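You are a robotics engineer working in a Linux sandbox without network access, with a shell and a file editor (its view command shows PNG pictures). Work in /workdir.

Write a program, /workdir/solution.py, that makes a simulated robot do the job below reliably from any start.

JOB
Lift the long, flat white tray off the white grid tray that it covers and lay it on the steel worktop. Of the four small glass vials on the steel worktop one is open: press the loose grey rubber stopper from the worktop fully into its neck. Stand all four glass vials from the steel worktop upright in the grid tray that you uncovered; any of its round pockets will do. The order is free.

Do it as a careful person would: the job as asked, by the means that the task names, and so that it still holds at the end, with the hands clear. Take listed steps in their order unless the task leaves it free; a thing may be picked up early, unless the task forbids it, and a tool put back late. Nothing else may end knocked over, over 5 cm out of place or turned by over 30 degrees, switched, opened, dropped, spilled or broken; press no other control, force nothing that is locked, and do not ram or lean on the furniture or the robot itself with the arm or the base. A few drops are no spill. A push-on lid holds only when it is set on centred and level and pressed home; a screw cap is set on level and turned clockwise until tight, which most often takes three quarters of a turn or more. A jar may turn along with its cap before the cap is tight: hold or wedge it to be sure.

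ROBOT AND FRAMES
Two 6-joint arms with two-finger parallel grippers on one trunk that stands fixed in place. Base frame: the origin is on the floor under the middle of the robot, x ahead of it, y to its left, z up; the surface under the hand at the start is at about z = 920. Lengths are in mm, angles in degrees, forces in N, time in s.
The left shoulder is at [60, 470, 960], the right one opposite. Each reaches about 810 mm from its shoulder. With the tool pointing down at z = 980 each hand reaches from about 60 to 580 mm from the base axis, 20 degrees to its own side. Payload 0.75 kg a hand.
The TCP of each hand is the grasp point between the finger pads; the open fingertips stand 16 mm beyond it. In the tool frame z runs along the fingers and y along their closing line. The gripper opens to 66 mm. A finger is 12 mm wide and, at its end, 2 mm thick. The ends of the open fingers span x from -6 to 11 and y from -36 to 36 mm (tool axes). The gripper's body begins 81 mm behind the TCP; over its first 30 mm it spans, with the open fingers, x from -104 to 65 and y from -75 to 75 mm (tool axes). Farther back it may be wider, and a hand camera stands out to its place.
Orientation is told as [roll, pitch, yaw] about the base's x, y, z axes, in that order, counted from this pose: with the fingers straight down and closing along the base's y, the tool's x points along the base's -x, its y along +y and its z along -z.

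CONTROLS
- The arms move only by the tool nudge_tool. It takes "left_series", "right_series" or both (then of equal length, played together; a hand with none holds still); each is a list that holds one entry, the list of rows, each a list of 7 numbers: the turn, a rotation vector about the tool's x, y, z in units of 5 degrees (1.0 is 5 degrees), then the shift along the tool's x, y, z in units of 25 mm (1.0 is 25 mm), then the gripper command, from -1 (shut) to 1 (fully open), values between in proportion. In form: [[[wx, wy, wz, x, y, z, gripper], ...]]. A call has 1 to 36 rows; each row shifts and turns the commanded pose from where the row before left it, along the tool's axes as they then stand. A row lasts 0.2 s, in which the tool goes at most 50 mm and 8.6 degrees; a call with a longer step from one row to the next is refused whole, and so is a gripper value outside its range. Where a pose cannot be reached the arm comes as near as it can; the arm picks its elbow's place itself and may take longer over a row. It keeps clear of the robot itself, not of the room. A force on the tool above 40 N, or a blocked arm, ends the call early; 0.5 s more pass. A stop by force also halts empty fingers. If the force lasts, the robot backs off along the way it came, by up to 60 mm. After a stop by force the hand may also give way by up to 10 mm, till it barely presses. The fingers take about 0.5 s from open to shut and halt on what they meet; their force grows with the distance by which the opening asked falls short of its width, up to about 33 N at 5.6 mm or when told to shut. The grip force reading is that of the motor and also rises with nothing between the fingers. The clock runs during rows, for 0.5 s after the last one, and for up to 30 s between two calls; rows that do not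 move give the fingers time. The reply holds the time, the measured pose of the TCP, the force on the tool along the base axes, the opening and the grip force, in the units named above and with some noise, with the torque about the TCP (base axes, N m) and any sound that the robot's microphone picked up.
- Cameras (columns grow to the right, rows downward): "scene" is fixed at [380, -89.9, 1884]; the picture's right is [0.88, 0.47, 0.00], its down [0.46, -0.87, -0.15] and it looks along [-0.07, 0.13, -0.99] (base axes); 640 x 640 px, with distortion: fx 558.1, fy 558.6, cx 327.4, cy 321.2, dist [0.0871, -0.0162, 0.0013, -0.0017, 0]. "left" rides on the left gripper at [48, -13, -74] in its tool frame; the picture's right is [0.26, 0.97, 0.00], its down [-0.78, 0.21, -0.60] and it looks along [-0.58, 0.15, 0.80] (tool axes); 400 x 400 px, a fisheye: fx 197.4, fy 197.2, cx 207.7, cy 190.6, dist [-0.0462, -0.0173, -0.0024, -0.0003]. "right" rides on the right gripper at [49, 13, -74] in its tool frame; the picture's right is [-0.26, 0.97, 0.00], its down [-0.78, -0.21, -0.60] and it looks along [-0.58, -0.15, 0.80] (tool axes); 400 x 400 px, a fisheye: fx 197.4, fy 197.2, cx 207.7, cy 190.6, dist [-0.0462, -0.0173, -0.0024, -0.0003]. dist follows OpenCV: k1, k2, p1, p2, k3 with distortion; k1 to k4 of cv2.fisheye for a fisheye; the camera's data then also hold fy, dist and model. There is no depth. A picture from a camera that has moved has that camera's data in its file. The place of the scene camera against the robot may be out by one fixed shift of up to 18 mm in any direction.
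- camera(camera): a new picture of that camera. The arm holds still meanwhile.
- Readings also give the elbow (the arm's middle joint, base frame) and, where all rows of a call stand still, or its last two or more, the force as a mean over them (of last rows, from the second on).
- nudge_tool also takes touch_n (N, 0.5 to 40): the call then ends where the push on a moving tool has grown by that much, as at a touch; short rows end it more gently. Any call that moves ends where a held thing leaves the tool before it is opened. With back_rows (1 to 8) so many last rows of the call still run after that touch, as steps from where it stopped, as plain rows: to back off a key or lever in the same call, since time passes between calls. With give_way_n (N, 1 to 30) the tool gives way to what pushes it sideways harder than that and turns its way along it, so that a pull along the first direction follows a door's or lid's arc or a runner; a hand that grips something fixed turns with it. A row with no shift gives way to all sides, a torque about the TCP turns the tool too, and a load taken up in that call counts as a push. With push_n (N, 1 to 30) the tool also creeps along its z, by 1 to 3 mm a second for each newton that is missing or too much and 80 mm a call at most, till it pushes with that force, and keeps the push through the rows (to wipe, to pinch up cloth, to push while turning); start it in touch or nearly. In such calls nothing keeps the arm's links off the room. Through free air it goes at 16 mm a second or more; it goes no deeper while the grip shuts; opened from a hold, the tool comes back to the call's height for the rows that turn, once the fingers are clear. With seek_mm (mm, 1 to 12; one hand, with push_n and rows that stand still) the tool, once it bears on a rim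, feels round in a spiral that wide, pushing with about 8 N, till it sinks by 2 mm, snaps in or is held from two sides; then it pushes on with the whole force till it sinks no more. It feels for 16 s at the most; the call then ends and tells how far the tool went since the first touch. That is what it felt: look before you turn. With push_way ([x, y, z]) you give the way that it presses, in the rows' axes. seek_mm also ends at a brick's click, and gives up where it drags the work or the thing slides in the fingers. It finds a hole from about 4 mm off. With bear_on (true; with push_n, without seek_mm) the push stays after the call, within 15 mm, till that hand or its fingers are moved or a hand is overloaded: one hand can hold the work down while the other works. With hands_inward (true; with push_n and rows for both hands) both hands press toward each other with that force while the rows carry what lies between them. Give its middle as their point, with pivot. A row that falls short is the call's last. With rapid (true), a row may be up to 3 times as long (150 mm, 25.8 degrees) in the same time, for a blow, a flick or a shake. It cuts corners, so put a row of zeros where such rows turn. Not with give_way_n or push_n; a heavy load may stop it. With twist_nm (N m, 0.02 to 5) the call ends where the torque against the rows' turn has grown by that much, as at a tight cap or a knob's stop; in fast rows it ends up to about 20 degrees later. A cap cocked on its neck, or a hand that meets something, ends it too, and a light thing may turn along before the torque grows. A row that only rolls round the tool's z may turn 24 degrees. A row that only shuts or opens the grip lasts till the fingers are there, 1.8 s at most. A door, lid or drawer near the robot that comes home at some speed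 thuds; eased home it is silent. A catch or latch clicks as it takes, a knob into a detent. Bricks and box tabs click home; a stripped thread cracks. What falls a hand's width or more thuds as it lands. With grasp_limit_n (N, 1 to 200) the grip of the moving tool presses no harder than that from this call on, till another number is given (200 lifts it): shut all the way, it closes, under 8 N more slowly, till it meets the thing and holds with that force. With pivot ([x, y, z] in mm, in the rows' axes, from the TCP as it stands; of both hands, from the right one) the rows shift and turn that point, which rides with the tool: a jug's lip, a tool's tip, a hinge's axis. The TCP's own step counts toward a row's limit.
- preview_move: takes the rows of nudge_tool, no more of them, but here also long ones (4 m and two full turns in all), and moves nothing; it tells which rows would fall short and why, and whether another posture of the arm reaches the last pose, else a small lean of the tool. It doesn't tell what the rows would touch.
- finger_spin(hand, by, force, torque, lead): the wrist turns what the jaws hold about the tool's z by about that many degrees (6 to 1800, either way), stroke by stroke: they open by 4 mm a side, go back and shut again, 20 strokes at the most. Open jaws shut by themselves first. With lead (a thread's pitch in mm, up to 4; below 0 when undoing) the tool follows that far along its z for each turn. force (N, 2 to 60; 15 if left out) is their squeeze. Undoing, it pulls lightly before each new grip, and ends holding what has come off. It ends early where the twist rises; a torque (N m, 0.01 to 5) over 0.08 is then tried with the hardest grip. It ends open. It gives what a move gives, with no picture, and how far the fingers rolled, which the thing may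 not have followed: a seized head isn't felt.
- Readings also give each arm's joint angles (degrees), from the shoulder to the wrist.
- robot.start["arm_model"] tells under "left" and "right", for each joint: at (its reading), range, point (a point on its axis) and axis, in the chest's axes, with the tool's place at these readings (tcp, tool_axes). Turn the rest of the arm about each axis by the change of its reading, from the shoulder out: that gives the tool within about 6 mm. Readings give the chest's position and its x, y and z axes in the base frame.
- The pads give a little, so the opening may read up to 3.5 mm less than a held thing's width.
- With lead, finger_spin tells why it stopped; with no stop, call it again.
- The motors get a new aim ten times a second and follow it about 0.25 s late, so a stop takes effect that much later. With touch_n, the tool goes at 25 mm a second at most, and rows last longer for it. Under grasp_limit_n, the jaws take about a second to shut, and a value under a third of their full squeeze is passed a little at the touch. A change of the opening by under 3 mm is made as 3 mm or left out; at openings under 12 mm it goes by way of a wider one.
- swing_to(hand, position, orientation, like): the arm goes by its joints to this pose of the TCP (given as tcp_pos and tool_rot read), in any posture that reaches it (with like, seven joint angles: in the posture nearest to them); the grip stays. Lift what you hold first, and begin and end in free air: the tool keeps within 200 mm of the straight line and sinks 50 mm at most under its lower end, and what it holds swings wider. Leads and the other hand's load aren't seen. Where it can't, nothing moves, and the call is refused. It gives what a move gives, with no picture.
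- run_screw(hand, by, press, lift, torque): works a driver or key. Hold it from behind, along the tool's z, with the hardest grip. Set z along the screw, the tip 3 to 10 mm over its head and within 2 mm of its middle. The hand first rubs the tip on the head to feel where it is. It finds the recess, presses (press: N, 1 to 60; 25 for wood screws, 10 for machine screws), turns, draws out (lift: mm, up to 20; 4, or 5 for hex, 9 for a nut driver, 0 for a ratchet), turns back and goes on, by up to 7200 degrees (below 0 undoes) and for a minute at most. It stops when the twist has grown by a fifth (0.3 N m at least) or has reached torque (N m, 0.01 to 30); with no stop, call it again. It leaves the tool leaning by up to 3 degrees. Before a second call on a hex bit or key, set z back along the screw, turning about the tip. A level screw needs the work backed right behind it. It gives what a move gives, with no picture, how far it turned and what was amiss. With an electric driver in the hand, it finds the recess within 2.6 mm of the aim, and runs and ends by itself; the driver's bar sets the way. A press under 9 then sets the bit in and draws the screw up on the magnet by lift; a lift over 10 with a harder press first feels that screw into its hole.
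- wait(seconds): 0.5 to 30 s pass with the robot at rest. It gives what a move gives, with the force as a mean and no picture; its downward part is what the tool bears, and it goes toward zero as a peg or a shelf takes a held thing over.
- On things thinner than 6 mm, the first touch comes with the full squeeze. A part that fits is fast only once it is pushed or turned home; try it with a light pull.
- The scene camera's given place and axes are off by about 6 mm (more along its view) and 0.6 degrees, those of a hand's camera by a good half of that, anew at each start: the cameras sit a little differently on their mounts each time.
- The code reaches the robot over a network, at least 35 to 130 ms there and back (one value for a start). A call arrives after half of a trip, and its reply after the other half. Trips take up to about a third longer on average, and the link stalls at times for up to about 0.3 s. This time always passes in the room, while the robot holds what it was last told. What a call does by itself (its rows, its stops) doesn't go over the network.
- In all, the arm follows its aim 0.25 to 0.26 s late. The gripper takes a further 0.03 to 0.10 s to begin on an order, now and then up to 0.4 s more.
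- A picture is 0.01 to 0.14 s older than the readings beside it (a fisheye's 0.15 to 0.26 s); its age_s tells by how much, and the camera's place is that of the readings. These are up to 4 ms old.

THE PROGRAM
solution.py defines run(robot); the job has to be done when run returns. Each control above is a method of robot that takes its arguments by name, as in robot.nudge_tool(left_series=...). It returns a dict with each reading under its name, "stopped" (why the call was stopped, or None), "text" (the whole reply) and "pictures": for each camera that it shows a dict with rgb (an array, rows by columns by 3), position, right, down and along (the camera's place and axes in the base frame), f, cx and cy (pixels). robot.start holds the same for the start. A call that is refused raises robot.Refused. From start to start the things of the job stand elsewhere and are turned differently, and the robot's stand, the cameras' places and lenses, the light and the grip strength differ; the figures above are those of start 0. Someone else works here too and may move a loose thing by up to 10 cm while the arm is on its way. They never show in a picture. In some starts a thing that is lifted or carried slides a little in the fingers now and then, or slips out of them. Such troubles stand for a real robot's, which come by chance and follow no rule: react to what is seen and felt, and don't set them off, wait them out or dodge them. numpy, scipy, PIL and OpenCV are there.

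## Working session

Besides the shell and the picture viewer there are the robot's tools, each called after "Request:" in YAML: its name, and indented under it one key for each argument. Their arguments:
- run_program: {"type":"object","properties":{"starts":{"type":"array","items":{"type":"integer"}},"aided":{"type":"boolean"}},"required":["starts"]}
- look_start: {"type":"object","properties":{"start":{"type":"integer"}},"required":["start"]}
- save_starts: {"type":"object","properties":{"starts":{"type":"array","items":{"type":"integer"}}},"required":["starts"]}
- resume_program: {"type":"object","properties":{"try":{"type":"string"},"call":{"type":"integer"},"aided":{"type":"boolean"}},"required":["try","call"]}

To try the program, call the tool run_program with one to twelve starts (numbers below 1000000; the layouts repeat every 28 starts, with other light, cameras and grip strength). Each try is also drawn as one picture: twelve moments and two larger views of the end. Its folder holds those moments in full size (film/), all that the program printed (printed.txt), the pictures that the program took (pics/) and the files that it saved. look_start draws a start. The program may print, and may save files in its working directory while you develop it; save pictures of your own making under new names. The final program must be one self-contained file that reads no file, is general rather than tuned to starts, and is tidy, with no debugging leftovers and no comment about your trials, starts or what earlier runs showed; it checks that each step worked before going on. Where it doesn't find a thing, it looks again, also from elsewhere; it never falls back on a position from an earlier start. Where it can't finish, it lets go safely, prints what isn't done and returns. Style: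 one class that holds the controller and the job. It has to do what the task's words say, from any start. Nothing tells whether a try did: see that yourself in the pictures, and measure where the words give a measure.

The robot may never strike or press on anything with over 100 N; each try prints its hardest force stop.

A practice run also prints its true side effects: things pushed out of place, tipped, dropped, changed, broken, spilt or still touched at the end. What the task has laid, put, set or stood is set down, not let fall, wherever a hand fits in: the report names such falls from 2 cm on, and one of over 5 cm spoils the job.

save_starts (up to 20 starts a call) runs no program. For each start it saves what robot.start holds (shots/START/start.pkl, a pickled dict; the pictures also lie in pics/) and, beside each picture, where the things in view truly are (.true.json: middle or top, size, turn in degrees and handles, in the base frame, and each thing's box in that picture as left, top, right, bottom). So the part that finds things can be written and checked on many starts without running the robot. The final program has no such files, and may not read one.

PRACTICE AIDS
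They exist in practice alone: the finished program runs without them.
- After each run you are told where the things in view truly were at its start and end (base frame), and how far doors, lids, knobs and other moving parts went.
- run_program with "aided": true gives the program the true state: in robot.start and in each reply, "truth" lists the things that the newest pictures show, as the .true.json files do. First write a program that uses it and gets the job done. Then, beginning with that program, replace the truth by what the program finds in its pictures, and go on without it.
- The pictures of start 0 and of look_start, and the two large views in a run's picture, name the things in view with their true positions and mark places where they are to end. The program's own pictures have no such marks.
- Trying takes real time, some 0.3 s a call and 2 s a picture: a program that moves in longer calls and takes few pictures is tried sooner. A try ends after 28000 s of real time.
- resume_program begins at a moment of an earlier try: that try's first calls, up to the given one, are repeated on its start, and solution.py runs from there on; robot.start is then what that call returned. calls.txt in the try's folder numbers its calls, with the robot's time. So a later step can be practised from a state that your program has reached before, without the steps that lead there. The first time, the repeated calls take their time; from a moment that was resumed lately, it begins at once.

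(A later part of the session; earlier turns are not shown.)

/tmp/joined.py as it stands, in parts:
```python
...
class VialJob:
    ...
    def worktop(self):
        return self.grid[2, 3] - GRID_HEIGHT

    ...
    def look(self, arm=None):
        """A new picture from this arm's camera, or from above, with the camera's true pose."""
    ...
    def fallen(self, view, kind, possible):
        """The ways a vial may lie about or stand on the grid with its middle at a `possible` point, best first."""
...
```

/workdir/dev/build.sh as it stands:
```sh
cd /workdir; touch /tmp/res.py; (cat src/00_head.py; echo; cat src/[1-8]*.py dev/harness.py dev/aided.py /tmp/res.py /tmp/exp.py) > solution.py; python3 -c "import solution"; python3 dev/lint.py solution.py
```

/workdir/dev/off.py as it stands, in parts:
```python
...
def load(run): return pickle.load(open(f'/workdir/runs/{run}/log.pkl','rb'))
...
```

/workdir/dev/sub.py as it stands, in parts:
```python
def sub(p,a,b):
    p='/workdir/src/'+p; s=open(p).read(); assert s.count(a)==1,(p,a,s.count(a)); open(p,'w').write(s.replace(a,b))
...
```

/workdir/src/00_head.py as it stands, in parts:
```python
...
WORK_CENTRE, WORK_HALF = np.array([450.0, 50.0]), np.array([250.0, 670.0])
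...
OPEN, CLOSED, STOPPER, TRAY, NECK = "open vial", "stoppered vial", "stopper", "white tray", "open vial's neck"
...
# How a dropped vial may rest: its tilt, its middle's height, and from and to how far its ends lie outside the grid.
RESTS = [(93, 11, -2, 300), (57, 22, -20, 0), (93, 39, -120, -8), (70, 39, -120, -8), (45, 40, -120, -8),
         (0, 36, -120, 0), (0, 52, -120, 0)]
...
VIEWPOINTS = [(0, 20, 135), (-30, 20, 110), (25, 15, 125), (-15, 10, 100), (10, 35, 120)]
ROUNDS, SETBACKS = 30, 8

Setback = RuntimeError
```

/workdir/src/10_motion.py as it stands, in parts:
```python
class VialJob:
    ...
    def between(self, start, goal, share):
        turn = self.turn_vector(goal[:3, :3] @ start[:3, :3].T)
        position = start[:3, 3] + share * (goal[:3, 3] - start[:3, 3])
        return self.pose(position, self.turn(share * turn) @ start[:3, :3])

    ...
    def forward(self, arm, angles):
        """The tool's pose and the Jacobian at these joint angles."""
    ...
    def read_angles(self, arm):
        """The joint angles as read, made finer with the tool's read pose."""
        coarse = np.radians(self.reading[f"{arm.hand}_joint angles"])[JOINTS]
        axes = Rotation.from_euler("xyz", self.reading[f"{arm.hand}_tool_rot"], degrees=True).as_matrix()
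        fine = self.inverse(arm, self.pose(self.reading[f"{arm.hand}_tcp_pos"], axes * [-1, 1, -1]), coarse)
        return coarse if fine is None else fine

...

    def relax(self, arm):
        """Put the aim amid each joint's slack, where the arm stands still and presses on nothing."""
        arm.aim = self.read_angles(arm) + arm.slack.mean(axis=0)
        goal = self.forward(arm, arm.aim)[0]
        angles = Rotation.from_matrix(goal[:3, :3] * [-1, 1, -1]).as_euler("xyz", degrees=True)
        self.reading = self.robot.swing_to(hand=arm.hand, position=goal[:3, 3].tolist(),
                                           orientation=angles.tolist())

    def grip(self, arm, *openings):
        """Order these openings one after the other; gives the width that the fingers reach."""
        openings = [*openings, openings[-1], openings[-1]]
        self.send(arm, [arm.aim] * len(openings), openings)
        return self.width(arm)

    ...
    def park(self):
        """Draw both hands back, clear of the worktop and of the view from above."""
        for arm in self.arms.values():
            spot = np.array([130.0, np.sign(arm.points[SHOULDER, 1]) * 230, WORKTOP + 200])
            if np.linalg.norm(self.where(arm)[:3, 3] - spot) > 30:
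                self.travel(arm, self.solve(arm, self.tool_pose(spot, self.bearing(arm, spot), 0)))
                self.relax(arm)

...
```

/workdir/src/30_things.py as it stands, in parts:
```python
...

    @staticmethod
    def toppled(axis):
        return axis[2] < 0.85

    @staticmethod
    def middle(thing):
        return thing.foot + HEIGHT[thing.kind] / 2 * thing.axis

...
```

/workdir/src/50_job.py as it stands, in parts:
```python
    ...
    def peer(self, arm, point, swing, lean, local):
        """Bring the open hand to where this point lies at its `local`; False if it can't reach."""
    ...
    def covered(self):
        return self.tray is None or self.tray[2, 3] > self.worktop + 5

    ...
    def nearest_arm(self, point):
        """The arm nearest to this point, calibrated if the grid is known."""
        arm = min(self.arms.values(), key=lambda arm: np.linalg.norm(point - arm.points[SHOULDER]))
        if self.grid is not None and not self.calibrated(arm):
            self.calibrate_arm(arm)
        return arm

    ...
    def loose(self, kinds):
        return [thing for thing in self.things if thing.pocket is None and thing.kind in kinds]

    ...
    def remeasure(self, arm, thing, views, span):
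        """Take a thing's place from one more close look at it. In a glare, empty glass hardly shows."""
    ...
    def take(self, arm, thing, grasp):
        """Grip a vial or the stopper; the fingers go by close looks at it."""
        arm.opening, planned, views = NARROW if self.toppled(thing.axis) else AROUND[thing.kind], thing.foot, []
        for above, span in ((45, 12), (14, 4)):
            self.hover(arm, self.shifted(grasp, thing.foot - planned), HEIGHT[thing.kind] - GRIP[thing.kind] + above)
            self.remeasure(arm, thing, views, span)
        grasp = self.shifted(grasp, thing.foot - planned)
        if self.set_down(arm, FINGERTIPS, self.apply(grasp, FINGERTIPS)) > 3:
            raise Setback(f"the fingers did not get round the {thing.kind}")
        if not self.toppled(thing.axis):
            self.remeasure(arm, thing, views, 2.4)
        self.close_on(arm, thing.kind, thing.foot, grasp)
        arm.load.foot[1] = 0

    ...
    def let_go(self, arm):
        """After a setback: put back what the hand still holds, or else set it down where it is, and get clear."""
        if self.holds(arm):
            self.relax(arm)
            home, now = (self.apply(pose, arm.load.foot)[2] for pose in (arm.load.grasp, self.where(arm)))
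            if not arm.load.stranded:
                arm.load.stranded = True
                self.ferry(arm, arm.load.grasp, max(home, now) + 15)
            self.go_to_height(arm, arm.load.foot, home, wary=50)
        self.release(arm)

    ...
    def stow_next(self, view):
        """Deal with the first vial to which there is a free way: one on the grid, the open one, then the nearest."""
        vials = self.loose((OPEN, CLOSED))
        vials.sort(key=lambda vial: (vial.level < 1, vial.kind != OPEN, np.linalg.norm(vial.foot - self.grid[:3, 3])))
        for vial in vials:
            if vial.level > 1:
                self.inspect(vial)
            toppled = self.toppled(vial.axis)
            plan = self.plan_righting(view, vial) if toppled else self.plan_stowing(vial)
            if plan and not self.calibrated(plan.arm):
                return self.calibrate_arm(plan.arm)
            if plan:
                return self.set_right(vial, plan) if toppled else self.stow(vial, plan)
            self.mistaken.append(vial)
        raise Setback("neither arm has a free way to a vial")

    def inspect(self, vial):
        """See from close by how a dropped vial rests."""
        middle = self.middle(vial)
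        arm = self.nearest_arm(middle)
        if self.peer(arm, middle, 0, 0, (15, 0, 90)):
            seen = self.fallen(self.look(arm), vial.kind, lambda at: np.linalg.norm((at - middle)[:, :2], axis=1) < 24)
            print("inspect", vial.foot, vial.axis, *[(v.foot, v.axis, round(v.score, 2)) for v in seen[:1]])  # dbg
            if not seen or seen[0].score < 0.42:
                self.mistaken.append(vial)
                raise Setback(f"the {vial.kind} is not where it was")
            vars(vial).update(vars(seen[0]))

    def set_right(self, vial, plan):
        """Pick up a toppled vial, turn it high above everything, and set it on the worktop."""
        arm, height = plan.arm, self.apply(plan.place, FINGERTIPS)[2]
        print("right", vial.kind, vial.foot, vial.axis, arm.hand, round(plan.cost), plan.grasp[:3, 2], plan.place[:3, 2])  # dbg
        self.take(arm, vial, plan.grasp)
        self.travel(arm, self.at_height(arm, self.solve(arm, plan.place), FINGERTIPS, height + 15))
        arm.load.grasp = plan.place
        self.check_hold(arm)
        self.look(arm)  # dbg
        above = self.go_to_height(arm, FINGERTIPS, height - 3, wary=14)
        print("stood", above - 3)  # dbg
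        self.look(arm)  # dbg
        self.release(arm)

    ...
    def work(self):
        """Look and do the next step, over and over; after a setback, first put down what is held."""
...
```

```bash
cd /workdir; sed -n '/DROP/,$p' runs/051_start20/out.txt | grep -v -e '^[0-9]* tray' -e filled | cut -c1-220; echo; sed -n '/DROP/,$p' runs/051_start7/out.txt | grep -v -e '^[0-9]* tray' -e filled | cut -c1-220 | head -50
```

```text
121 DROP 101
122 Setback: the open vial is not in the fingers
129 survey stoppered 358,-251 0.85; stoppered 519,-151 0.81; stoppered 529,251 0.79; stopper 324,-160 0.69; open vial 309,-132 0.54 L12;
129 TIPPED glass vial [311.0, -110.0, 931.0] 95
132 inspect [ 309.29 -132.1   931.79] [ 0.03  1.   -0.05] (array([ 310.89, -132.91,  931.79]), array([ 0.03,  1.  , -0.05]), np.float64(0.63))
132 right open vial [ 310.89 -132.91  931.79] [ 0.03  1.   -0.05] left 111 [-0.01 -0.34 -0.94] [ 0.17 -0.3  -0.94]
134 Setback: the arm was stopped on its way
140 survey stoppered 358,-251 0.85; stoppered 519,-151 0.82; stoppered 529,251 0.79; stopper 325,-160 0.72; open vial 309,-132 0.55 L12;
140 TIPPED glass vial [311.0, -110.0, 931.0] 95
143 inspect [ 309.29 -131.7   931.79] [ 0.03  1.   -0.05] (array([ 311.09, -132.71,  931.79]), array([ 0.03,  1.  , -0.05]), np.float64(0.6))
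143 right open vial [ 311.09 -132.71  931.79] [ 0.03  1.   -0.05] left 111 [-0.01 -0.34 -0.94] [ 0.17 -0.3  -0.94]
145 Setback: the arm was stopped on its way
151 survey stoppered 358,-251 0.85; stoppered 519,-151 0.81; stoppered 529,251 0.79; stopper 324,-160 0.69; open vial 309,-132 0.55 L12;
151 TIPPED glass vial [311.0, -110.0, 931.0] 95
154 inspect [ 309.29 -131.9   931.79] [ 0.03  1.   -0.05] (array([ 310.9 , -132.71,  931.79]), array([ 0.03,  1.  , -0.05]), np.float64(0.63))
154 right open vial [ 310.9  -132.71  931.79] [ 0.03  1.   -0.05] left 111 [-0.01 -0.34 -0.94] [ 0.17 -0.3  -0.94]
156 Setback: the arm was stopped on its way
162 survey stoppered 358,-251 0.86; stoppered 519,-151 0.82; stoppered 530,251 0.78; stopper 325,-160 0.71; open vial 309,-132 0.54 L12;
162 TIPPED glass vial [311.0, -110.0, 931.0] 95
165 inspect [ 309.29 -131.7   931.79] [ 0.03  1.   -0.05] (array([ 311.09, -132.71,  931.79]), array([ 0.03,  1.  , -0.05]), np.float64(0.64))
165 right open vial [ 311.09 -132.71  931.79] [ 0.03  1.   -0.05] left 111 [-0.01 -0.34 -0.94] [ 0.17 -0.3  -0.94]
167 Setback: the arm was stopped on its way
173 survey stoppered 358,-251 0.85; stoppered 519,-151 0.82; stoppered 529,251 0.79; stopper 325,-160 0.68; open vial 309,-132 0.55 L12;
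173 TIPPED glass vial [311.0, -110.0, 931.0] 95
176 inspect [ 309.29 -131.7   931.79] [ 0.03  1.   -0.05] (array([ 310.89, -132.91,  931.79]), array([ 0.03,  1.  , -0.05]), np.float64(0.61))
176 right open vial [ 310.89 -132.91  931.79] [ 0.03  1.   -0.05] left 111 [-0.01 -0.34 -0.94] [ 0.17 -0.3  -0.94]
178 Setback: the arm was stopped on its way
184 survey stoppered 358,-251 0.85; stoppered 519,-151 0.82; stoppered 530,251 0.78; stopper 324,-160 0.71; open vial 309,-132 0.55 L12;
184 TIPPED glass vial [311.0, -110.0, 931.0] 95
187 inspect [ 309.29 -131.7   931.79] [ 0.03  1.   -0.05] (array([ 311.49, -133.11,  931.79]), array([ 0.03,  1.  , -0.05]), np.float64(0.6))
187 right open vial [ 311.49 -133.11  931.79] [ 0.03  1.   -0.05] left 111 [-0.01 -0.34 -0.94] [ 0.17 -0.3  -0.94]
189 Setback: the arm was stopped on its way
195 survey stoppered 358,-251 0.85; stoppered 519,-151 0.82; stoppered 529,251 0.79; stopper 324,-160 0.68; open vial 309,-132 0.54 L12;
195 TIPPED glass vial [311.0, -110.0, 931.0] 95
198 inspect [ 309.29 -131.7   931.79] [ 0.03  1.   -0.05] (array([ 311.49, -133.11,  931.79]), array([ 0.03,  1.  , -0.05]), np.float64(0.64))
198 right open vial [ 311.49 -133.11  931.79] [ 0.03  1.   -0.05] right 114 [ 0.  0. -1.] [ 0.  0. -1.]
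202 measured open vial [-0.4  0.8  0. ] 0.7
205 measured open vial [ 0.2  0.   0.4] 0.69
211 width 20.3 [-18.2   -0.66   9.46]
223 stood -0.7490801892128047
231 survey stoppered 358,-251 0.85; stoppered 519,-151 0.81; stoppered 529,251 0.79; stopper 325,-160 0.71; open vial 433,-149 0.61 L12;
231 TIPPED glass vial [410.0, -149.0, 931.0] 95
234 inspect [ 432.67 -149.46  931.79] [-1.    0.07 -0.05] (array([ 433.92, -148.59,  931.79]), array([-1.  ,  0.  , -0.05]), np.float64(0.83))
234 right open vial [ 433.92 -148.59  931.79] [-1.    0.   -0.05] right -32 [ 0.77 -0.   -0.64] [-0.34  0.59 -0.73]
237 measured open vial [-1.2  1.2  0. ] 0.57
240 measured open vial [-1.2 -0.4  0.4] 0.46
247 width 19.6 [-14.64   0.27  28.35]
257 stood 4.755664460215257
265 survey stoppered 358,-251 0.85; stoppered 519,-151 0.81; stoppered 529,251 0.79; open vial 407,-150 0.76; stopper 324,-160 0.71;
265 stow open vial [ 407.   -150.4   919.53] right 0 6
268 measured open vial [ 2.8  0.2  0. ] 0.64
271 measured open vial [ 0.2  0.  -0.2] 0.01
271 Setback: the open vial is not where it was
276 survey stoppered 358,-251 0.85; stoppered 519,-151 0.83; stoppered 530,251 0.79; open vial 448,-227 0.74; stopper 324,-160 0.71;
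276 Not done: only 0 of the four vials stand in the grid
276 Not done: the stopper is not pressed home

191 DROP 15
192 Setback: the stoppered vial is not in the fingers
199 survey stoppered 353,-250 0.88; stoppered 524,250 0.85; stopper 323,-148 0.81; stoppered 419,-34 0.55 L23;
199 TIPPED stoppered vial [434.0, -21.0, 960.0] 50
199 TIPPED rubber stopper [441.0, -6.0, 974.0] 50
202 inspect [418.92 -34.3  943.11] [ 0.31  0.64  0.71] (array([417.52, -37.1 , 943.11]), array([ 0.31,  0.64,  0.71]), np.float64(0.63))
202 right stoppered vial [417.52 -37.1  943.11] [ 0.31  0.64  0.71] left -36 [-0.25 -0.52 -0.82] [ 0.09  0.15 -0.98]
203 STOPPED 203 stopped in row 31 (left hand): the force on the tool passed its limit at 40 N (the readings are from after the stop) (hand on the other arm); the commanded pose is now the measured one
203 Setback: it found no way there; nothing moved
209 survey stoppered 353,-250 0.88; stoppered 524,250 0.84; stopper 323,-148 0.74; stoppered 419,-34 0.55 L23;
209 TIPPED stoppered vial [434.0, -21.0, 960.0] 50
209 TIPPED rubber stopper [441.0, -6.0, 974.0] 50
212 inspect [418.72 -34.3  943.11] [ 0.31  0.64  0.71] (array([417.51, -37.1 , 943.11]), array([ 0.31,  0.64,  0.71]), np.float64(0.61))
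212 right stoppered vial [417.51 -37.1  943.11] [ 0.31  0.64  0.71] left -36 [-0.25 -0.52 -0.82] [ 0.09  0.15 -0.98]
213 STOPPED 213 stopped in row 30 (left hand): the force on the tool passed its limit at 40 N (the readings are from after the stop) (hand on the other arm); the commanded pose is now the measured one
213 Setback: it found no way there; nothing moved
219 survey stoppered 353,-250 0.88; stoppered 524,250 0.84; stopper 323,-148 0.72; stoppered 419,-34 0.54 L23;
219 TIPPED stoppered vial [434.0, -21.0, 960.0] 50
219 TIPPED rubber stopper [441.0, -6.0, 974.0] 50
222 inspect [418.52 -34.3  943.11] [ 0.31  0.64  0.71] (array([418.12, -37.1 , 943.11]), array([ 0.31,  0.64,  0.71]), np.float64(0.62))
222 right stoppered vial [418.12 -37.1  943.11] [ 0.31  0.64  0.71] left -36 [-0.25 -0.52 -0.82] [ 0.09  0.15 -0.98]
223 STOPPED 223 stopped in row 30 (left hand): the force on the tool passed its limit at 40 N (the readings are from after the stop) (hand on the other arm); the commanded pose is now the measured one
223 Setback: it found no way there; nothing moved
229 survey stoppered 353,-250 0.89; stoppered 524,250 0.85; stopper 323,-148 0.73; stoppered 419,-34 0.55 L23;
229 TIPPED stoppered vial [434.0, -21.0, 960.0] 50
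229 TIPPED rubber stopper [441.0, -6.0, 974.0] 50
232 inspect [418.72 -34.3  943.11] [ 0.31  0.64  0.71] (array([417.92, -36.7 , 943.11]), array([ 0.31,  0.64,  0.71]), np.float64(0.62))
232 right stoppered vial [417.92 -36.7  943.11] [ 0.31  0.64  0.71] left -36 [-0.25 -0.52 -0.82] [ 0.09  0.15 -0.98]
233 STOPPED 233 stopped in row 30 (left hand): the force on the tool passed its limit at 40 N (the readings are from after the stop) (hand on the other arm); the commanded pose is now the measured one
234 Setback: the arm was stopped on its way
240 survey stoppered 353,-250 0.89; stoppered 524,250 0.84; stopper 323,-148 0.76; stoppered 419,-34 0.55 L23;
240 TIPPED stoppered vial [434.0, -21.0, 960.0] 50
240 TIPPED rubber stopper [441.0, -6.0, 974.0] 50
243 inspect [418.72 -34.3  943.11] [ 0.31  0.64  0.71] (array([418.12, -36.7 , 943.11]), array([ 0.31,  0.64,  0.71]), np.float64(0.63))
243 right stoppered vial [418.12 -36.7  943.11] [ 0.31  0.64  0.71] left -36 [-0.25 -0.52 -0.82] [ 0.09  0.15 -0.98]
244 STOPPED 244 stopped in row 29 (left hand): the force on the tool passed its limit at 40 N (the readings are from after the stop) (hand on the other arm); the commanded pose is now the measured one
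245 Setback: the arm was stopped on its way
251 survey stoppered 353,-250 0.88; stoppered 524,250 0.84; stopper 323,-148 0.73; stoppered 419,-34 0.56 L23;
251 TIPPED stoppered vial [434.0, -21.0, 960.0] 50
251 TIPPED rubber stopper [441.0, -6.0, 974.0] 50
254 inspect [418.72 -34.3  943.11] [ 0.31  0.64  0.71] (array([418.52, -36.7 , 943.11]), array([ 0.31,  0.64,  0.71]), np.float64(0.61))
254 right stoppered vial [418.52 -36.7  943.11] [ 0.31  0.64  0.71] left -36 [-0.25 -0.52 -0.82] [ 0.09  0.15 -0.98]
255 STOPPED 255 stopped in row 30 (left hand): the force on the tool passed its limit at 40 N (the readings are from after the stop) (hand on the other arm); the commanded pose is now the measured one
256 Setback: the arm was stopped on its way
262 survey stoppered 353,-250 0.89; stoppered 524,250 0.84; stopper 323,-148 0.74; stoppered 419,-34 0.55 L23;
262 TIPPED stoppered vial [434.0, -21.0, 960.0] 50
262 TIPPED rubber stopper [441.0, -6.0, 974.0] 50
262 Not done: only 1 of the four vials stand in the grid
262 Not done: the stopper is not pressed home
```

```bash
cd /workdir; cat > /tmp/a.py <<'EOF'
exec(open('/workdir/dev/sub.py').read())
between('50_job.py','    def inspect(self','    def set_right','''    def inspect(self, vial):
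        """See from close by how a dropped vial rests."""
        middle = self.middle(vial)
        arm = self.nearest_arm(middle)
        if self.peer(arm, middle, 0, 0, (15, 0, 90)):
            view = self.look(arm)
            self.park()
            seen = self.fallen(view, vial.kind, lambda points: np.linalg.norm((points - middle)[:, :2], axis=1) < 24)
            print("inspect", vial.foot, vial.axis, *[(v.foot, v.axis, round(v.score, 2)) for v in seen[:1]])  # dbg
            if not seen or seen[0].score < 0.42:
                self.mistaken.append(vial)
                raise Setback(f"the {vial.kind} is not where it was")
            vars(vial).update(vars(seen[0]))

''')
between('10_motion.py','    def relax','    def grip','''    def relax(self, arm):
        """Put the aim amid each joint's slack, where the arm stands still and presses on nothing."""
        aim = self.read_angles(arm) + arm.slack.mean(axis=0)
        goal = self.forward(arm, aim)[0]
        angles = Rotation.from_matrix(goal[:3, :3] * [-1, 1, -1]).as_euler("xyz", degrees=True)
        self.reading = self.robot.swing_to(hand=arm.hand, position=goal[:3, 3].tolist(), orientation=angles.tolist())
        arm.aim = aim

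''')
sub('10_motion.py','''                self.relax(arm)
                return False
''','''                arm.aim = self.read_angles(arm)
                self.relax(arm)
                return False
''')
sub('00_head.py','ROUNDS, SETBACKS = 30, 8','ROUNDS, SETBACKS = 40, 10')
EOF
python3 /tmp/a.py; sh dev/build.sh; python3 - <<'EOF'
import pickle
L=pickle.load(open('/workdir/runs/051_start20/log.pkl','rb'))
for i in (133,134): print(L[i][0], L[i][2]['text'][:600]); print()
L=pickle.load(open('/workdir/runs/051_start7/log.pkl','rb'))
for i in (53,): print(L[i][0], L[i][2]['text'][:900]); print()
EOF
sed -n 1,30p runs/051_start7/out.txt | cut -c1-200
```

```text
nudge_tool time_s: 253.6
left_tcp_pos: [253.6, -34.2, 1086.1]
left_tool_rot: [-14.0, 17.0, 46.3]
left_wrist_force: [-14.7, 32.7, -6.1]
left_wrist_torque: [-0.11, -0.18, 0.0]
left_gripper_width: 29.7
left_gripper_force: 0.1
left_joint angles: [65.3, 24.8, 0.0, 52.8, 10.2, 82.9, 114.2]
left_elbow: [134.9, 307.0, 1207.1]
left hand out of reach, approached as far as the arm can: row 27 (row 27: the arm would meet the other arm; short by 4.0 mm and 2.0 degrees)
right_tcp_pos: [329.9, -109.2, 1020.0]
right_tool_rot: [0.9, 0.9, 54.0]
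right_wrist_force: [8.4, -7.3, -0.7]
right_wrist_torque: [1.51, 0.34, 0.42]
ri

swing_to time_s: 254.4
left_tcp_pos: [253.5, -34.1, 1085.9]
left_tool_rot: [-13.9, 17.0, 46.4]
left_wrist_force: [0.0, -1.9, 4.3]
left_wrist_torque: [-0.7, -0.33, 0.16]
left_gripper_width: 30.4
left_gripper_force: 0.0
left_joint angles: [65.3, 24.8, 0.0, 52.8, 10.2, 83.0, 114.2]
left_elbow: [135.0, 306.0, 1206.8]
right_tcp_pos: [330.0, -109.5, 1019.8]
right_tool_rot: [0.9, 1.0, 53.9]
right_wrist_force: [7.7, -5.8, 0.3]
right_wrist_torque: [0.73, 0.07, 0.35]
right_gripper_width: 65.8
right_gripper_force: 0.0
right_joint angles: [52.8, 19.0, 0.0, 71.8, 0.9, 90.2, -1.2]
right_elbow: [153.0, -346.8, 1224.1

nudge_tool time_s: 93.9
left_tcp_pos: [337.1, 288.9, 985.6]
left_tool_rot: [5.9, -3.7, -84.6]
left_wrist_force: [3.8, -2.0, 2.6]
left_wrist_torque: [0.15, 0.3, -0.01]
left_gripper_width: 12.7
left_gripper_force: 0.0
left_joint angles: [33.7, -7.8, 0.0, 113.5, -0.9, 67.4, -50.4]
left_elbow: [74.9, 460.0, 1265.0]
right_tcp_pos: [128.2, -236.7, 1124.2]
right_tool_rot: [-0.1, -1.2, 73.9]
right_wrist_force: [0.0, 0.4, 0.8]
right_wrist_torque: [-0.22, 0.04, -0.02]
right_gripper_width: 66.0
right_gripper_force: 0.1
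right_joint angles: [73.8, -21.5, 0.0, 99.4, -0.1, 100.9, -0.1]
right_elbow: [45.1, -521.9, 1261.0]
left joints allow a turn about the tool's z of: [120.0, -220.0]
chest position: [0.1, -0.1, 960.0]
chest axes: [[1.0, 0.0, 0.0], [0.0, 1.0, 0.0], [0.0, 0.0, 1.0]]
stopped in row 20 (left hand): the held thing left the tool; the commanded pose is now the measured one


7 tray 20 [ 434.88   47.89  948.  ] 0.88
7 survey stoppered 362,-253 0.89; stoppered 524,-154 0.86; stoppered 536,246 0.83; stopper 333,-151 0.79; open vial 549,-264 0.76;
32 cal left 4 [-0.    0.12 -0.03 -2.39  1.17 -4.93] [ 430.91   57.53  948.23] res 0.9 [-0.83 -0.37  1.54]
35 tray 20 [ 430.91   57.53  948.23] 0.87
35 survey stoppered 362,-244 0.89; stoppered 522,-143 0.86; stoppered 530,257 0.83; stopper 331,-143 0.81; open vial 549,-253 0.77;
38 tray 20 [ 430.11   57.53  948.23] 0.68
46 tray 20 [ 430.91   57.53  948.23] 0.68
47 width 21.6 [  5.11  34.01  24.11]
53 STOPPED 53 stopped in row 20 (left hand): the held thing left the tool; the commanded pose is now the measured one
54 Setback: the arm was stopped on its way
60 tray 20 [ 393.57  274.92  937.11] 0.84
60 survey stoppered 362,-244 0.88; stoppered 522,-144 0.85; stoppered 530,257 0.83; open vial 549,-253 0.80; stopper 331,-143 0.80;
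63 tray 20 [ 392.77  266.92  937.64] 0.73
69 tray 20 [ 392.77  265.72  937.64] 0.67
70 width 21.4 [  3.81  35.49  23.89]
88 tray above 0.0507096462812342 [ 359.55  377.23  920.23] 50.87742405399456
95 tray 20 [ 361.66  367.65  920.23] 0.9
95 filled [] 0.0
95 survey stoppered 362,-243 0.89; stoppered 530,257 0.84; stoppered 522,-143 0.84; stopper 332,-142 0.81; open vial 549,-252 0.80;
120 cal right 5 [ 0.99  0.05  0.08 -2.58  1.33  0.49] [ 423.29   50.16  948.08] res 0.9 [-0.71  0.06 -0.78]
123 tray 20 [ 355.17  360.7   920.08] 0.91
123 filled [] 0.02
123 survey stoppered 353,-250 0.89; stoppered 524,250 0.85; stoppered 513,-151 0.84; open vial 539,-259 0.81; stopper 323,-149 0.80;
123 stow open vial [ 538.8  -259.4   920.08] right 0 7
126 measured open vial [ 1.   0.6  0. ] 0.64
129 measured open vial [ 0.   0.2  0.2] 0.67
137 measured open vial [-0.2  0.2  0. ] 0.81
138 width 19.6 [ 4.73 -0.39 37.66]
147 pocket [ 0.29 -0.5  -0.46] 9
```

Request:
run_program:
  starts: [20,7,5,10,1,14]
  aided: true

```text
start 20: the program ran to its end; ended at 1560 s after 741 calls; force stops 1, the hardest at 40 N; side effects: none; picture: runs/052_start20/film.png
truly, at the start (base frame, mm): flat white tray middle [430.0, 50.0, 957.0], turned -90.0 degrees; steel worktop top [427.0, 197.0, 920.0], turned -90.0 degrees; glass vial middle [313.0, -214.0, 944.0], turned -47.0 degrees; side grid tray middle [430.0, 50.0, 934.0], turned -90.0 degrees; stoppered vial middle [530.0, 250.0, 944.0], turned -90.0 degrees; stoppered vial middle [520.0, -150.0, 944.0], turned -90.0 degrees; stoppered vial middle [360.0, -250.0, 944.0], turned -90.0 degrees; rubber stopper middle [360.0, -250.0, 966.0], turned -90.0 degrees; rubber stopper middle [330.0, -150.0, 925.0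], turned -90.0 degrees; rubber stopper middle [520.0, -150.0, 966.0], turned -90.0 degrees; rubber stopper middle [530.0, 250.0, 966.0], turned -90.0 degrees
truly, at the end (base frame, mm): flat white tray middle [359.0, 369.0, 929.0], turned -90.0 degrees; steel worktop top [427.0, 197.0, 920.0], turned -90.0 degrees; glass vial middle [358.0, -31.0, 956.0], turned 168.0 degrees; side grid tray middle [430.0, 50.0, 934.0], turned -90.0 degrees; stoppered vial middle [429.0, 132.0, 956.0], turned -108.0 degrees; stoppered vial middle [429.0, -31.0, 956.0], turned -87.0 degrees; stoppered vial middle [501.0, -31.0, 956.0], turned -80.0 degrees; rubber stopper middle [358.0, -31.0, 978.0], turned -78.0 degrees; rubber stopper middle [429.0, 132.0, 978.0], turned -108.0 degrees; rubber stopper middle [429.0, -31.0, 978.0], turned -87.0 degrees; rubber stopper middle [501.0, -31.0, 978.0], turned -80.0 degrees
truly, parts that move: lane stop peg slides from 0 (shut) to 25 (open) mm: 0 at the start, 0 to 0 on the way, 0 at the end; infeed switch turns from 0 (shut) to 60 (open) degrees: 0 at the start, 0 to 0 on the way, 0 at the end; main switch turns from 0 (shut) to 60 (open) degrees: 60 at the start, 60 to 60 on the way, 60 at the end
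120 DROP 101
121 Setback: the open vial is not in the fingers
128 TIPPED glass vial [338.0, -87.0, 931.0] 95
160 stood -0.7239647514255694
167 TIPPED glass vial [408.0, -128.0, 931.0] 95
203 stood 0.17015035734561934
231 DROP 81
239 TIPPED glass vial [406.0, -78.0, 931.0] 94
273 stood -1.4722978619241758
281 TIPPED glass vial [407.0, -125.0, 931.0] 94
315 stood 0.5706263348672564
346 DROP 42
353 TIPPED glass vial [499.0, -142.0, 931.0] 95
385 stood -1.2739874825889501
392 TIPPED glass vial [497.0, -141.0, 931.0] 94
421 stood -0.04288243194048391
429 TIPPED glass vial [467.0, -190.0, 931.0] 95
432 Setback: the open vial is not where it was
467 stood 1.6715556116323569

start 7: the program ran to its end; ended at 829 s after 454 calls; force stops 0; side effects: none; picture: runs/052_start7/film.png
truly, at the start (base frame, mm): flat white tray middle [430.0, 50.0, 957.0], turned -90.0 degrees; steel worktop top [426.0, 197.0, 920.0], turned -90.0 degrees; glass vial middle [546.0, -258.0, 944.0], turned -87.0 degrees; side grid tray middle [430.0, 50.0, 934.0], turned -90.0 degrees; stoppered vial middle [530.0, 250.0, 944.0], turned -90.0 degrees; stoppered vial middle [520.0, -150.0, 944.0], turned -90.0 degrees; stoppered vial middle [360.0, -250.0, 944.0], turned -90.0 degrees; rubber stopper middle [360.0, -250.0, 966.0], turned -90.0 degrees; rubber stopper middle [330.0, -150.0, 925.0], turned -90.0 degrees; rubber stopper middle [520.0, -150.0, 966.0], turned -90.0 degrees; rubber stopper middle [530.0, 250.0, 966.0], turned -90.0 degrees
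truly, at the end (base frame, mm): flat white tray middle [361.0, 370.0, 929.0], turned -90.0 degrees; steel worktop top [426.0, 197.0, 920.0], turned -90.0 degrees; glass vial middle [358.0, -30.0, 956.0], turned -55.0 degrees; side grid tray middle [430.0, 50.0, 934.0], turned -90.0 degrees; stoppered vial middle [466.0, 132.0, 956.0], turned -113.0 degrees; stoppered vial middle [429.0, -31.0, 956.0], turned -81.0 degrees; stoppered vial middle [503.0, -32.0, 956.0], turned -81.0 degrees; rubber stopper middle [358.0, -30.0, 978.0], turned -82.0 degrees; rubber stopper middle [466.0, 132.0, 978.0], turned -113.0 degrees; rubber stopper middle [429.0, -31.0, 978.0], turned -81.0 degrees; rubber stopper middle [503.0, -32.0, 978.0], turned -81.0 degrees
truly, parts that move: lane stop peg slides from 0 (shut) to 25 (open) mm: 0 at the start, 0 to 0 on the way, 0 at the end; main switch turns from 0 (shut) to 60 (open) degrees: 60 at the start, 60 to 60 on the way, 60 at the end; infeed switch turns from 0 (shut) to 60 (open) degrees: 0 at the start, 0 to 0 on the way, 0 at the end
169 DROP 15
170 Setback: the stoppered vial is not in the fingers
247 DROP 0
279 DROP 44

start 5: the program ran to its end; ended at 1298 s after 656 calls; force stops 0; side effects: none; picture: runs/052_start5/film.png
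truly, at the start (base frame, mm): flat white tray middle [430.0, 50.0, 957.0], turned -90.0 degrees; steel worktop top [427.0, 197.0, 920.0], turned -90.0 degrees; glass vial middle [317.0, -113.0, 944.0], turned 100.0 degrees; side grid tray middle [430.0, 50.0, 934.0], turned -90.0 degrees; stoppered vial middle [530.0, 250.0, 944.0], turned -90.0 degrees; stoppered vial middle [520.0, -150.0, 944.0], turned -90.0 degrees; stoppered vial middle [360.0, -250.0, 944.0], turned -90.0 degrees; rubber stopper middle [360.0, -250.0, 966.0], turned -90.0 degrees; rubber stopper middle [330.0, -150.0, 925.0], turned -90.0 degrees; rubber stopper middle [520.0, -150.0, 966.0], turned -90.0 degrees; rubber stopper middle [530.0, 250.0, 966.0], turned -90.0 degrees
truly, at the end (base frame, mm): flat white tray middle [369.0, 429.0, 929.0], turned -91.0 degrees; steel worktop top [427.0, 197.0, 920.0], turned -90.0 degrees; glass vial middle [358.0, -30.0, 956.0], turned 66.0 degrees; side grid tray middle [430.0, 50.0, 934.0], turned -90.0 degrees; stoppered vial middle [429.0, 131.0, 956.0], turned -109.0 degrees; stoppered vial middle [430.0, -32.0, 956.0], turned -75.0 degrees; stoppered vial middle [503.0, -31.0, 956.0], turned -82.0 degrees; rubber stopper middle [358.0, -30.0, 978.0], turned -83.0 degrees; rubber stopper middle [429.0, 131.0, 978.0], turned -109.0 degrees; rubber stopper middle [430.0, -32.0, 978.0], turned -75.0 degrees; rubber stopper middle [503.0, -31.0, 978.0], turned -82.0 degrees
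truly, parts that move: lane stop peg slides from 0 (shut) to 25 (open) mm: 0 at the start, 0 to 0 on the way, 0 at the end; main switch turns from 0 (shut) to 60 (open) degrees: 60 at the start, 60 to 60 on the way, 60 at the end; infeed switch turns from 0 (shut) to 60 (open) degrees: 0 at the start, 0 to 0 on the way, 0 at the end
122 DROP 60
123 Setback: the open vial is not in the fingers
129 TIPPED glass vial [360.0, -84.0, 931.0] 95
161 stood -2.1795657840636977
169 TIPPED glass vial [528.0, -250.0, 931.0] 94
201 stood 1.9433162908655959
231 DROP 58
238 TIPPED glass vial [436.0, -77.0, 931.0] 95
269 stood -0.7347576187681852
278 TIPPED glass vial [533.0, -246.0, 931.0] 95
308 stood 2.5492785367960096
335 DROP 16
342 TIPPED glass vial [351.0, -21.0, 959.0] 72
376 stood 3.985486110468173

start 10: the program ran to its end; ended at 1023 s after 501 calls; force stops 0; side effects: none; picture: runs/052_start10/film.png
truly, at the start (base frame, mm): flat white tray middle [430.0, -50.0, 957.0], turned -90.0 degrees; steel worktop top [426.0, 97.0, 920.0], turned -90.0 degrees; glass vial middle [438.0, -255.0, 944.0], turned -97.0 degrees; side grid tray middle [430.0, -50.0, 934.0], turned -90.0 degrees; stoppered vial middle [530.0, 150.0, 944.0], turned -90.0 degrees; stoppered vial middle [520.0, -250.0, 944.0], turned -90.0 degrees; stoppered vial middle [360.0, -350.0, 944.0], turned -90.0 degrees; rubber stopper middle [360.0, -350.0, 966.0], turned -90.0 degrees; rubber stopper middle [330.0, -250.0, 925.0], turned -90.0 degrees; rubber stopper middle [520.0, -250.0, 966.0], turned -90.0 degrees; rubber stopper middle [530.0, 150.0, 966.0], turned -90.0 degrees
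truly, at the end (base frame, mm): flat white tray middle [360.0, 270.0, 929.0], turned -90.0 degrees; steel worktop top [426.0, 97.0, 920.0], turned -90.0 degrees; glass vial middle [430.0, -131.0, 956.0], turned -84.0 degrees; side grid tray middle [430.0, -50.0, 934.0], turned -90.0 degrees; stoppered vial middle [356.0, 32.0, 956.0], turned -107.0 degrees; stoppered vial middle [502.0, -132.0, 956.0], turned -156.0 degrees; stoppered vial middle [356.0, -132.0, 956.0], turned -63.0 degrees; rubber stopper middle [356.0, -132.0, 978.0], turned -63.0 degrees; rubber stopper middle [356.0, 32.0, 978.0], turned -107.0 degrees; rubber stopper middle [430.0, -131.0, 978.0], turned -88.0 degrees; rubber stopper middle [502.0, -132.0, 978.0], turned -156.0 degrees
truly, parts that move: lane stop peg slides from 0 (shut) to 25 (open) mm: 0 at the start, 0 to 0 on the way, 0 at the end; main switch turns from 0 (shut) to 60 (open) degrees: 60 at the start, 60 to 60 on the way, 60 at the end
117 DROP 0
118 Setback: the open vial is not in the fingers
191 DROP 56
192 Setback: the stoppered vial is not in the fingers
198 TIPPED stoppered vial [524.0, -185.0, 931.0] 93
230 stood 0.0031908830534348454
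238 TIPPED stoppered vial [528.0, -229.0, 931.0] 93
273 stood 0.2524313673507095

start 1: the program ran to its end; ended at 643 s after 316 calls; force stops 0; side effects: glass vial was let fall 3 cm into its place; picture: runs/052_start1/film.png
truly, at the start (base frame, mm): flat white tray middle [430.0, 50.0, 957.0], turned -90.0 degrees; steel worktop top [426.0, 197.0, 920.0], turned -90.0 degrees; glass vial middle [434.0, -293.0, 944.0], turned 72.0 degrees; side grid tray middle [430.0, 50.0, 934.0], turned -90.0 degrees; stoppered vial middle [530.0, 250.0, 944.0], turned -90.0 degrees; stoppered vial middle [520.0, -150.0, 944.0], turned -90.0 degrees; stoppered vial middle [360.0, -250.0, 944.0], turned -90.0 degrees; rubber stopper middle [330.0, -150.0, 925.0], turned -90.0 degrees; rubber stopper middle [360.0, -250.0, 966.0], turned -90.0 degrees; rubber stopper middle [520.0, -150.0, 966.0], turned -90.0 degrees; rubber stopper middle [530.0, 250.0, 966.0], turned -90.0 degrees
truly, at the end (base frame, mm): flat white tray middle [361.0, 369.0, 929.0], turned -90.0 degrees; steel worktop top [426.0, 197.0, 920.0], turned -90.0 degrees; glass vial middle [357.0, -31.0, 956.0], turned 112.0 degrees; side grid tray middle [430.0, 50.0, 934.0], turned -90.0 degrees; stoppered vial middle [530.0, 250.0, 944.0], turned -90.0 degrees; stoppered vial middle [520.0, -150.0, 944.0], turned -90.0 degrees; stoppered vial middle [360.0, -250.0, 944.0], turned -90.0 degrees; rubber stopper middle [360.0, -250.0, 966.0], turned -90.0 degrees; rubber stopper middle [330.0, -150.0, 925.0], turned -90.0 degrees; rubber stopper middle [520.0, -150.0, 966.0], turned -90.0 degrees; rubber stopper middle [530.0, 250.0, 966.0], turned -90.0 degrees
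truly, parts that move: lane stop peg slides from 0 (shut) to 25 (open) mm: 0 at the start, 0 to 0 on the way, 0 at the end; infeed switch turns from 0 (shut) to 60 (open) degrees: 0 at the start, 0 to 0 on the way, 0 at the end; main switch turns from 0 (shut) to 60 (open) degrees: 60 at the start, 60 to 60 on the way, 60 at the end
120 DROP 0
121 Setback: the open vial is not in the fingers
200 DROP 9
239 Setback: the open vial is not where it was
316 Not done: only 0 of the four vials stand in the grid
316 Not done: the stopper is not pressed home

start 14: the program ran to its end; ended at 776 s after 318 calls; force stops 1, the hardest at 40 N; side effects: out vial tipped; picture: runs/052_start14/film.png
truly, at the start (base frame, mm): flat white tray middle [530.0, 50.0, 957.0], turned -90.0 degrees; steel worktop top [526.0, 197.0, 920.0], turned -90.0 degrees; glass vial middle [567.0, -298.0, 944.0], turned 68.0 degrees; side grid tray middle [530.0, 50.0, 934.0], turned -90.0 degrees; stoppered vial middle [630.0, 250.0, 944.0], turned -90.0 degrees; stoppered vial middle [620.0, -150.0, 944.0], turned -90.0 degrees; stoppered vial middle [460.0, -250.0, 944.0], turned -90.0 degrees; rubber stopper middle [460.0, -250.0, 966.0], turned -90.0 degrees; rubber stopper middle [430.0, -150.0, 925.0], turned -90.0 degrees; rubber stopper middle [620.0, -150.0, 966.0], turned -90.0 degrees; doser plunger middle [625.0, 750.0, 1138.0], slid to -0.0 (shut 0.0, open 20.0); digital scale middle [480.0, 970.0, 929.0], turned -90.0 degrees
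truly, at the end (base frame, mm): flat white tray middle [460.0, 370.0, 929.0], turned -91.0 degrees; steel worktop top [526.0, 197.0, 920.0], turned -90.0 degrees; glass vial middle [458.0, -30.0, 956.0], turned 117.0 degrees; side grid tray middle [530.0, 50.0, 934.0], turned -90.0 degrees; stoppered vial middle [630.0, 250.0, 944.0], turned -90.0 degrees; stoppered vial middle [524.0, -21.0, 960.0], turned -74.0 degrees; stoppered vial middle [460.0, -250.0, 944.0], turned -90.0 degrees; rubber stopper middle [460.0, -250.0, 966.0], turned -90.0 degrees; rubber stopper middle [430.0, -150.0, 925.0], turned -90.0 degrees
truly, parts that move: doser plunger slides from 0 (shut) to 20 (open) mm: -0 at the start, -0 to -0 on the way, -0 at the end; lane stop peg slides from 0 (shut) to 25 (open) mm: 0 at the start, 0 to 0 on the way, 0 at the end; infeed switch turns from 0 (shut) to 60 (open) degrees: 0 at the start, 0 to 0 on the way, 0 at the end; main switch turns from 0 (shut) to 60 (open) degrees: 60 at the start, 60 to 60 on the way, 60 at the end; outfeed switch turns from 0 (shut) to 60 (open) degrees: 0 at the start, 0 to 0 on the way, 0 at the end; fill button slides from 0 (shut) to 4 (open) mm: -0 at the start, -0 to -0 on the way, -0 at the end
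174 DROP 9
175 Setback: the stoppered vial is not in the fingers
181 TIPPED stoppered vial [524.0, -21.0, 960.0] 51
192 Setback: the stoppered vial is not where it was
318 Not done: only 1 of the four vials stand in the grid
318 Not done: the stopper is not pressed home
```

```bash
cd /workdir; sed -n '/DROP/,$p' runs/052_start1/out.txt | grep -v -e '^[0-9]* tray' -e 'measured' | cut -c1-220 | head -40; echo; sed -n '/DROP/,$p' runs/052_start14/out.txt | grep -v -e '^[0-9]* tray' -e filled | cut -c1-220 | head -16; sed -n '/DROP 0/,$p' runs/052_start7/out.txt | grep -v -e '^[0-9]* tray' -e measured | cut -c1-200 | head -24
```

```text
120 DROP 0
121 Setback: the open vial is not in the fingers
127 filled [] 0.25
127 survey stoppered 352,-253 0.84; stoppered 524,249 0.84; stoppered 513,-152 0.81; stopper 323,-150 0.81; open vial 351,-32 0.55 L12;
132 inspect [350.84 -31.85 931.94] [ 0.  0.  1.] (array([351.24, -31.85, 931.94]), array([ 0.,  0.,  1.]), np.float64(0.55))
132 stow open vial [351.24 -31.85 931.94] right 0 2
148 width 21.4 [ 3.15 -0.58 37.01]
154 DROP 0
157 pocket [-0.76 -0.26  0.22] 10
166 insert 0 8.0 0.2 [-0.28  0.43 -7.77]
168 Setback: the open vial is not in the fingers
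174 filled [] 0.27
174 survey stoppered 524,249 0.84; stoppered 352,-253 0.83; stopper 322,-150 0.81; stoppered 513,-152 0.81; open vial 350,-32 0.65 L12;
179 inspect [350.24 -31.65 931.94] [ 0.  0.  1.] (array([351.04, -33.85, 931.94]), array([ 0.,  0.,  1.]), np.float64(0.52))
179 stow open vial [351.04 -33.85 931.94] right 0 2
194 width 21.5 [ 2.33 -1.26 36.12]
200 DROP 9
203 pocket [-0.67 -0.2   0.14] 10
213 insert 0 8.0 -1.5 [ 0.18 -0.36 -9.46]
215 Setback: the open vial is not in the fingers
221 filled [] 0.26
221 survey stoppered 524,249 0.84; stoppered 352,-253 0.84; stoppered 513,-152 0.81; stopper 322,-150 0.81; open vial 351,-31 0.55 L12;
226 inspect [350.64 -31.05 931.94] [ 0.  0.  1.] (array([350.84, -33.05, 931.94]), array([ 0.,  0.,  1.]), np.float64(0.54))
226 stow open vial [350.84 -33.05 931.94] right 0 2
239 Setback: the open vial is not where it was
244 filled [] 0.26
244 survey stoppered 352,-253 0.84; stoppered 524,249 0.84; stopper 322,-150 0.81; stoppered 513,-152 0.80; open vial 352,-28 0.57 L28;
249 inspect [352.25 -28.4  947.94] [ 0.  0.  1.] (array([355.66, -24.14, 942.96]), array([-0.31, -0.64,  0.71]), np.float64(0.48))
249 right open vial [355.66 -24.14 942.96] [-0.31 -0.64  0.71] right -48 [ 0.  0. -1.] [ 0.71  0.   -0.71]
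252 Setback: the open vial is not where it was
256 filled [] 0.26
256 survey stoppered 524,249 0.84; stoppered 352,-253 0.84; stopper 322,-150 0.81; stoppered 513,-152 0.80; open vial 352,-29 0.56 L28;
261 inspect [352.25 -28.6  947.94] [ 0.  0.  1.] (array([342.22, -39.58, 947.94]), array([ 0.,  0.,  1.]), np.float64(0.48))
261 stow open vial [342.22 -39.58 947.94] right 0 2
264 Setback: the open vial is not where it was
268 filled [] 0.26
268 survey stoppered 351,-253 0.84; stoppered 524,249 0.84; stopper 322,-150 0.81; stoppered 513,-152 0.81; open vial 352,-29 0.57 L28;
273 inspect [352.25 -28.6  947.94] [ 0.  0.  1.] (array([357.  , -13.6 , 960.19]), array([ 0.72, -0.69, -0.05]), np.float64(0.47))
273 right open vial [357.   -13.6  960.19] [ 0.72 -0.69 -0.05] right -37 [-0.41  0.4  -0.82] [ 0.85  0.   -0.53]
276 Setback: the open vial is not where it was

174 DROP 9
175 Setback: the stoppered vial is not in the fingers
181 survey stoppered 462,-250 0.87; stopper 432,-149 0.77; stoppered 629,251 0.75; stoppered 532,-36 0.57 L23;
181 TIPPED stoppered vial [524.0, -21.0, 960.0] 51
186 inspect [532.05 -35.89 942.88] [-0.31  0.64  0.71] (array([557.49,  -2.96, 942.88]), array([-0.57, -0.42,  0.71]), np.float64(0.58))
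186 right stoppered vial [557.49  -2.96 942.88] [-0.57 -0.42  0.71] right -29 [ 0.46  0.34 -0.82] [ 0.12 -0.12 -0.98]
189 measured stoppered vial [ 8.2  6.6  0. ] 0.59
192 measured stoppered vial [ 1.8  2.6  0.6] 0.27
192 Setback: the stoppered vial is not where it was
198 survey stoppered 462,-250 0.87; stopper 432,-149 0.77; stoppered 629,251 0.75; stoppered 532,-36 0.57 L23;
198 TIPPED stoppered vial [524.0, -21.0, 960.0] 51
203 inspect [532.05 -35.89 942.88] [-0.31  0.64  0.71] (array([ 535.75,    3.74,  942.88]), array([-0.51, -0.49,  0.71]), np.float64(0.56))
203 right stoppered vial [ 535.75    3.74  942.88] [-0.51 -0.49  0.71] right -30 [ 0.41  0.4  -0.82] [ 0.12 -0.12 -0.98]
206 measured stoppered vial [ 1.   9.4  0. ] 0.44
209 measured stoppered vial [ 1.4  3.2 -0.4] 0.08
209 Setback: the stoppered vial is not where it was
247 DROP 0
248 Setback: the stoppered vial is not in the fingers
255 filled [ 0.45  0.62] 0.38
255 survey stoppered 351,-250 0.88; stopper 322,-148 0.81; stoppered 460,130 0.71 L12;
260 inspect [ 459.67  129.68  931.88] [ 0.  0.  1.] (array([ 461.47,  130.68,  931.88]), array([ 0.,  0.,  1.]), np.float64(0.79))
260 stow stoppered vial [ 461.47  130.68  931.88] left 23 2
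273 width 20.0 [ 3.27 -0.18 37.24]
279 DROP 44
282 pocket [ 0.07 -0.03 -0.07] 11
292 insert 0 8.0 0.1 [-0.74  1.1  -7.87]
294 Setback: the stoppered vial is not in the fingers
301 filled [ 0.44  0.62] 0.35
301 survey stoppered 351,-250 0.88; stopper 322,-148 0.80; stoppered 461,131 0.69 L12;
306 inspect [ 461.47  131.08  931.88] [ 0.  0.  1.] (array([ 461.07,  130.88,  931.88]), array([ 0.,  0.,  1.]), np.float64(0.78))
306 stow stoppered vial [ 461.07  130.88  931.88] left 23 2
324 width 20.5 [ 2.76 -0.2  35.23]
333 pocket [ 0.24  0.09  0.09] 11
345 insert 0 8.0 -1.2 [ 0.19  0.41 -9.2 ]
348 above floor -0.1
354 filled [ 0.44  0.61  0.36] 0.08
354 survey stoppered 351,-250 0.89; stopper 322,-148 0.81;
354 stow stoppered vial [ 351.4  -249.6   919.88] right 24 37
370 width 21.2 [ 14.19   0.69  34.76]
378 pocket [ 0.55  0.19  0.23] 12
```

```bash
cd /workdir; cat > /tmp/a.py <<'EOF'
exec(open('/workdir/dev/sub.py').read())
sub('00_head.py','(45, 40, -120, -8)','(49, 40, -120, -8)')
sub('50_job.py','''        if not self.toppled(thing.axis):
            self.remeasure(arm, thing, views, 2.4)
''','''        if not self.astray(thing):
            self.remeasure(arm, thing, views, 2.4)
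''')
sub('50_job.py','''            if vial.level > 1:
''','''            if self.astray(vial):
''')
sub('50_job.py','''(vial.level < 1, vial.kind != OPEN, np.linalg.norm(vial.foot - self.grid[:3, 3]))''','''(not self.astray(vial), vial.kind != OPEN, np.linalg.norm(vial.foot - centre))''')
sub('50_job.py','''        vials = self.loose((OPEN, CLOSED))
        vials.sort''','''        vials, centre = self.loose((OPEN, CLOSED)), self.grid[:3, 3]
        vials.sort''')
sub('50_job.py','one on the grid, the open one','a dropped one, the open one')
sub('30_things.py','''    @staticmethod
    def middle(''','''    @staticmethod
    def astray(thing):
        """True for a vial that rests in some other way than upright on the worktop."""
        return thing.level > 1

    @staticmethod
    def middle(''')
EOF
python3 /tmp/a.py
cat > /tmp/exp_fb.py <<'EOF'
class Blind(Aided):
    n_grid=0; n_tray=0
    def spot_grid(self,view,near,span,tilts,yaws):
        if not view.arm and span is WORK_HALF: print('BLIND grid'); return None
        return super().spot_grid(view,near,span,tilts,yaws)
    def spot_tray(self,view,least):
        if not view.arm and least>0 and self.n_tray in (0,3):
            self.n_tray+=1; print('BLIND tray'); return None
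        if not view.arm and least>0: self.n_tray+=1
        return super().spot_tray(view,least)
    def candidates(self,view,centre,span):
        c=super().candidates(view,centre,span)
        if view.arm: print('HAND',[(t.kind[:6],t.foot[:2].round(),round(t.score,2)) for t in c[:4]]); return c
        return [t for t in c if not (t.kind==STOPPER or t.foot[1]>self.grid[1,3]+100)] if not self.covered() else c
def experiment(robot):
    import sys,io,contextlib
    class Tee(io.StringIO):
        def write(s,t): return super().write(t if t in('\n',' ') or not s.getvalue().endswith('\n') else '%d '%(len(robot.log)-1)+t)
    buf=Tee(); buf.write('\n')
    try:
        with contextlib.redirect_stdout(buf): Blind(robot).work()
    finally:
        open('out.txt','w').write(buf.getvalue()); seen=set()
        for l in buf.getvalue().split('\n'):
            b=l.partition(' ')[2]
            if b.startswith(('Setback','STOPPED','TIPPED','Not done','LOST','GRID','BLIND')) and b[:30] not in seen and 'limit at 40' not in b: seen.add(b[:30]); print(l[:100])
EOF
cp /tmp/exp_fb.py /tmp/exp.py; sh dev/build.sh
```

```text
(no output)
```

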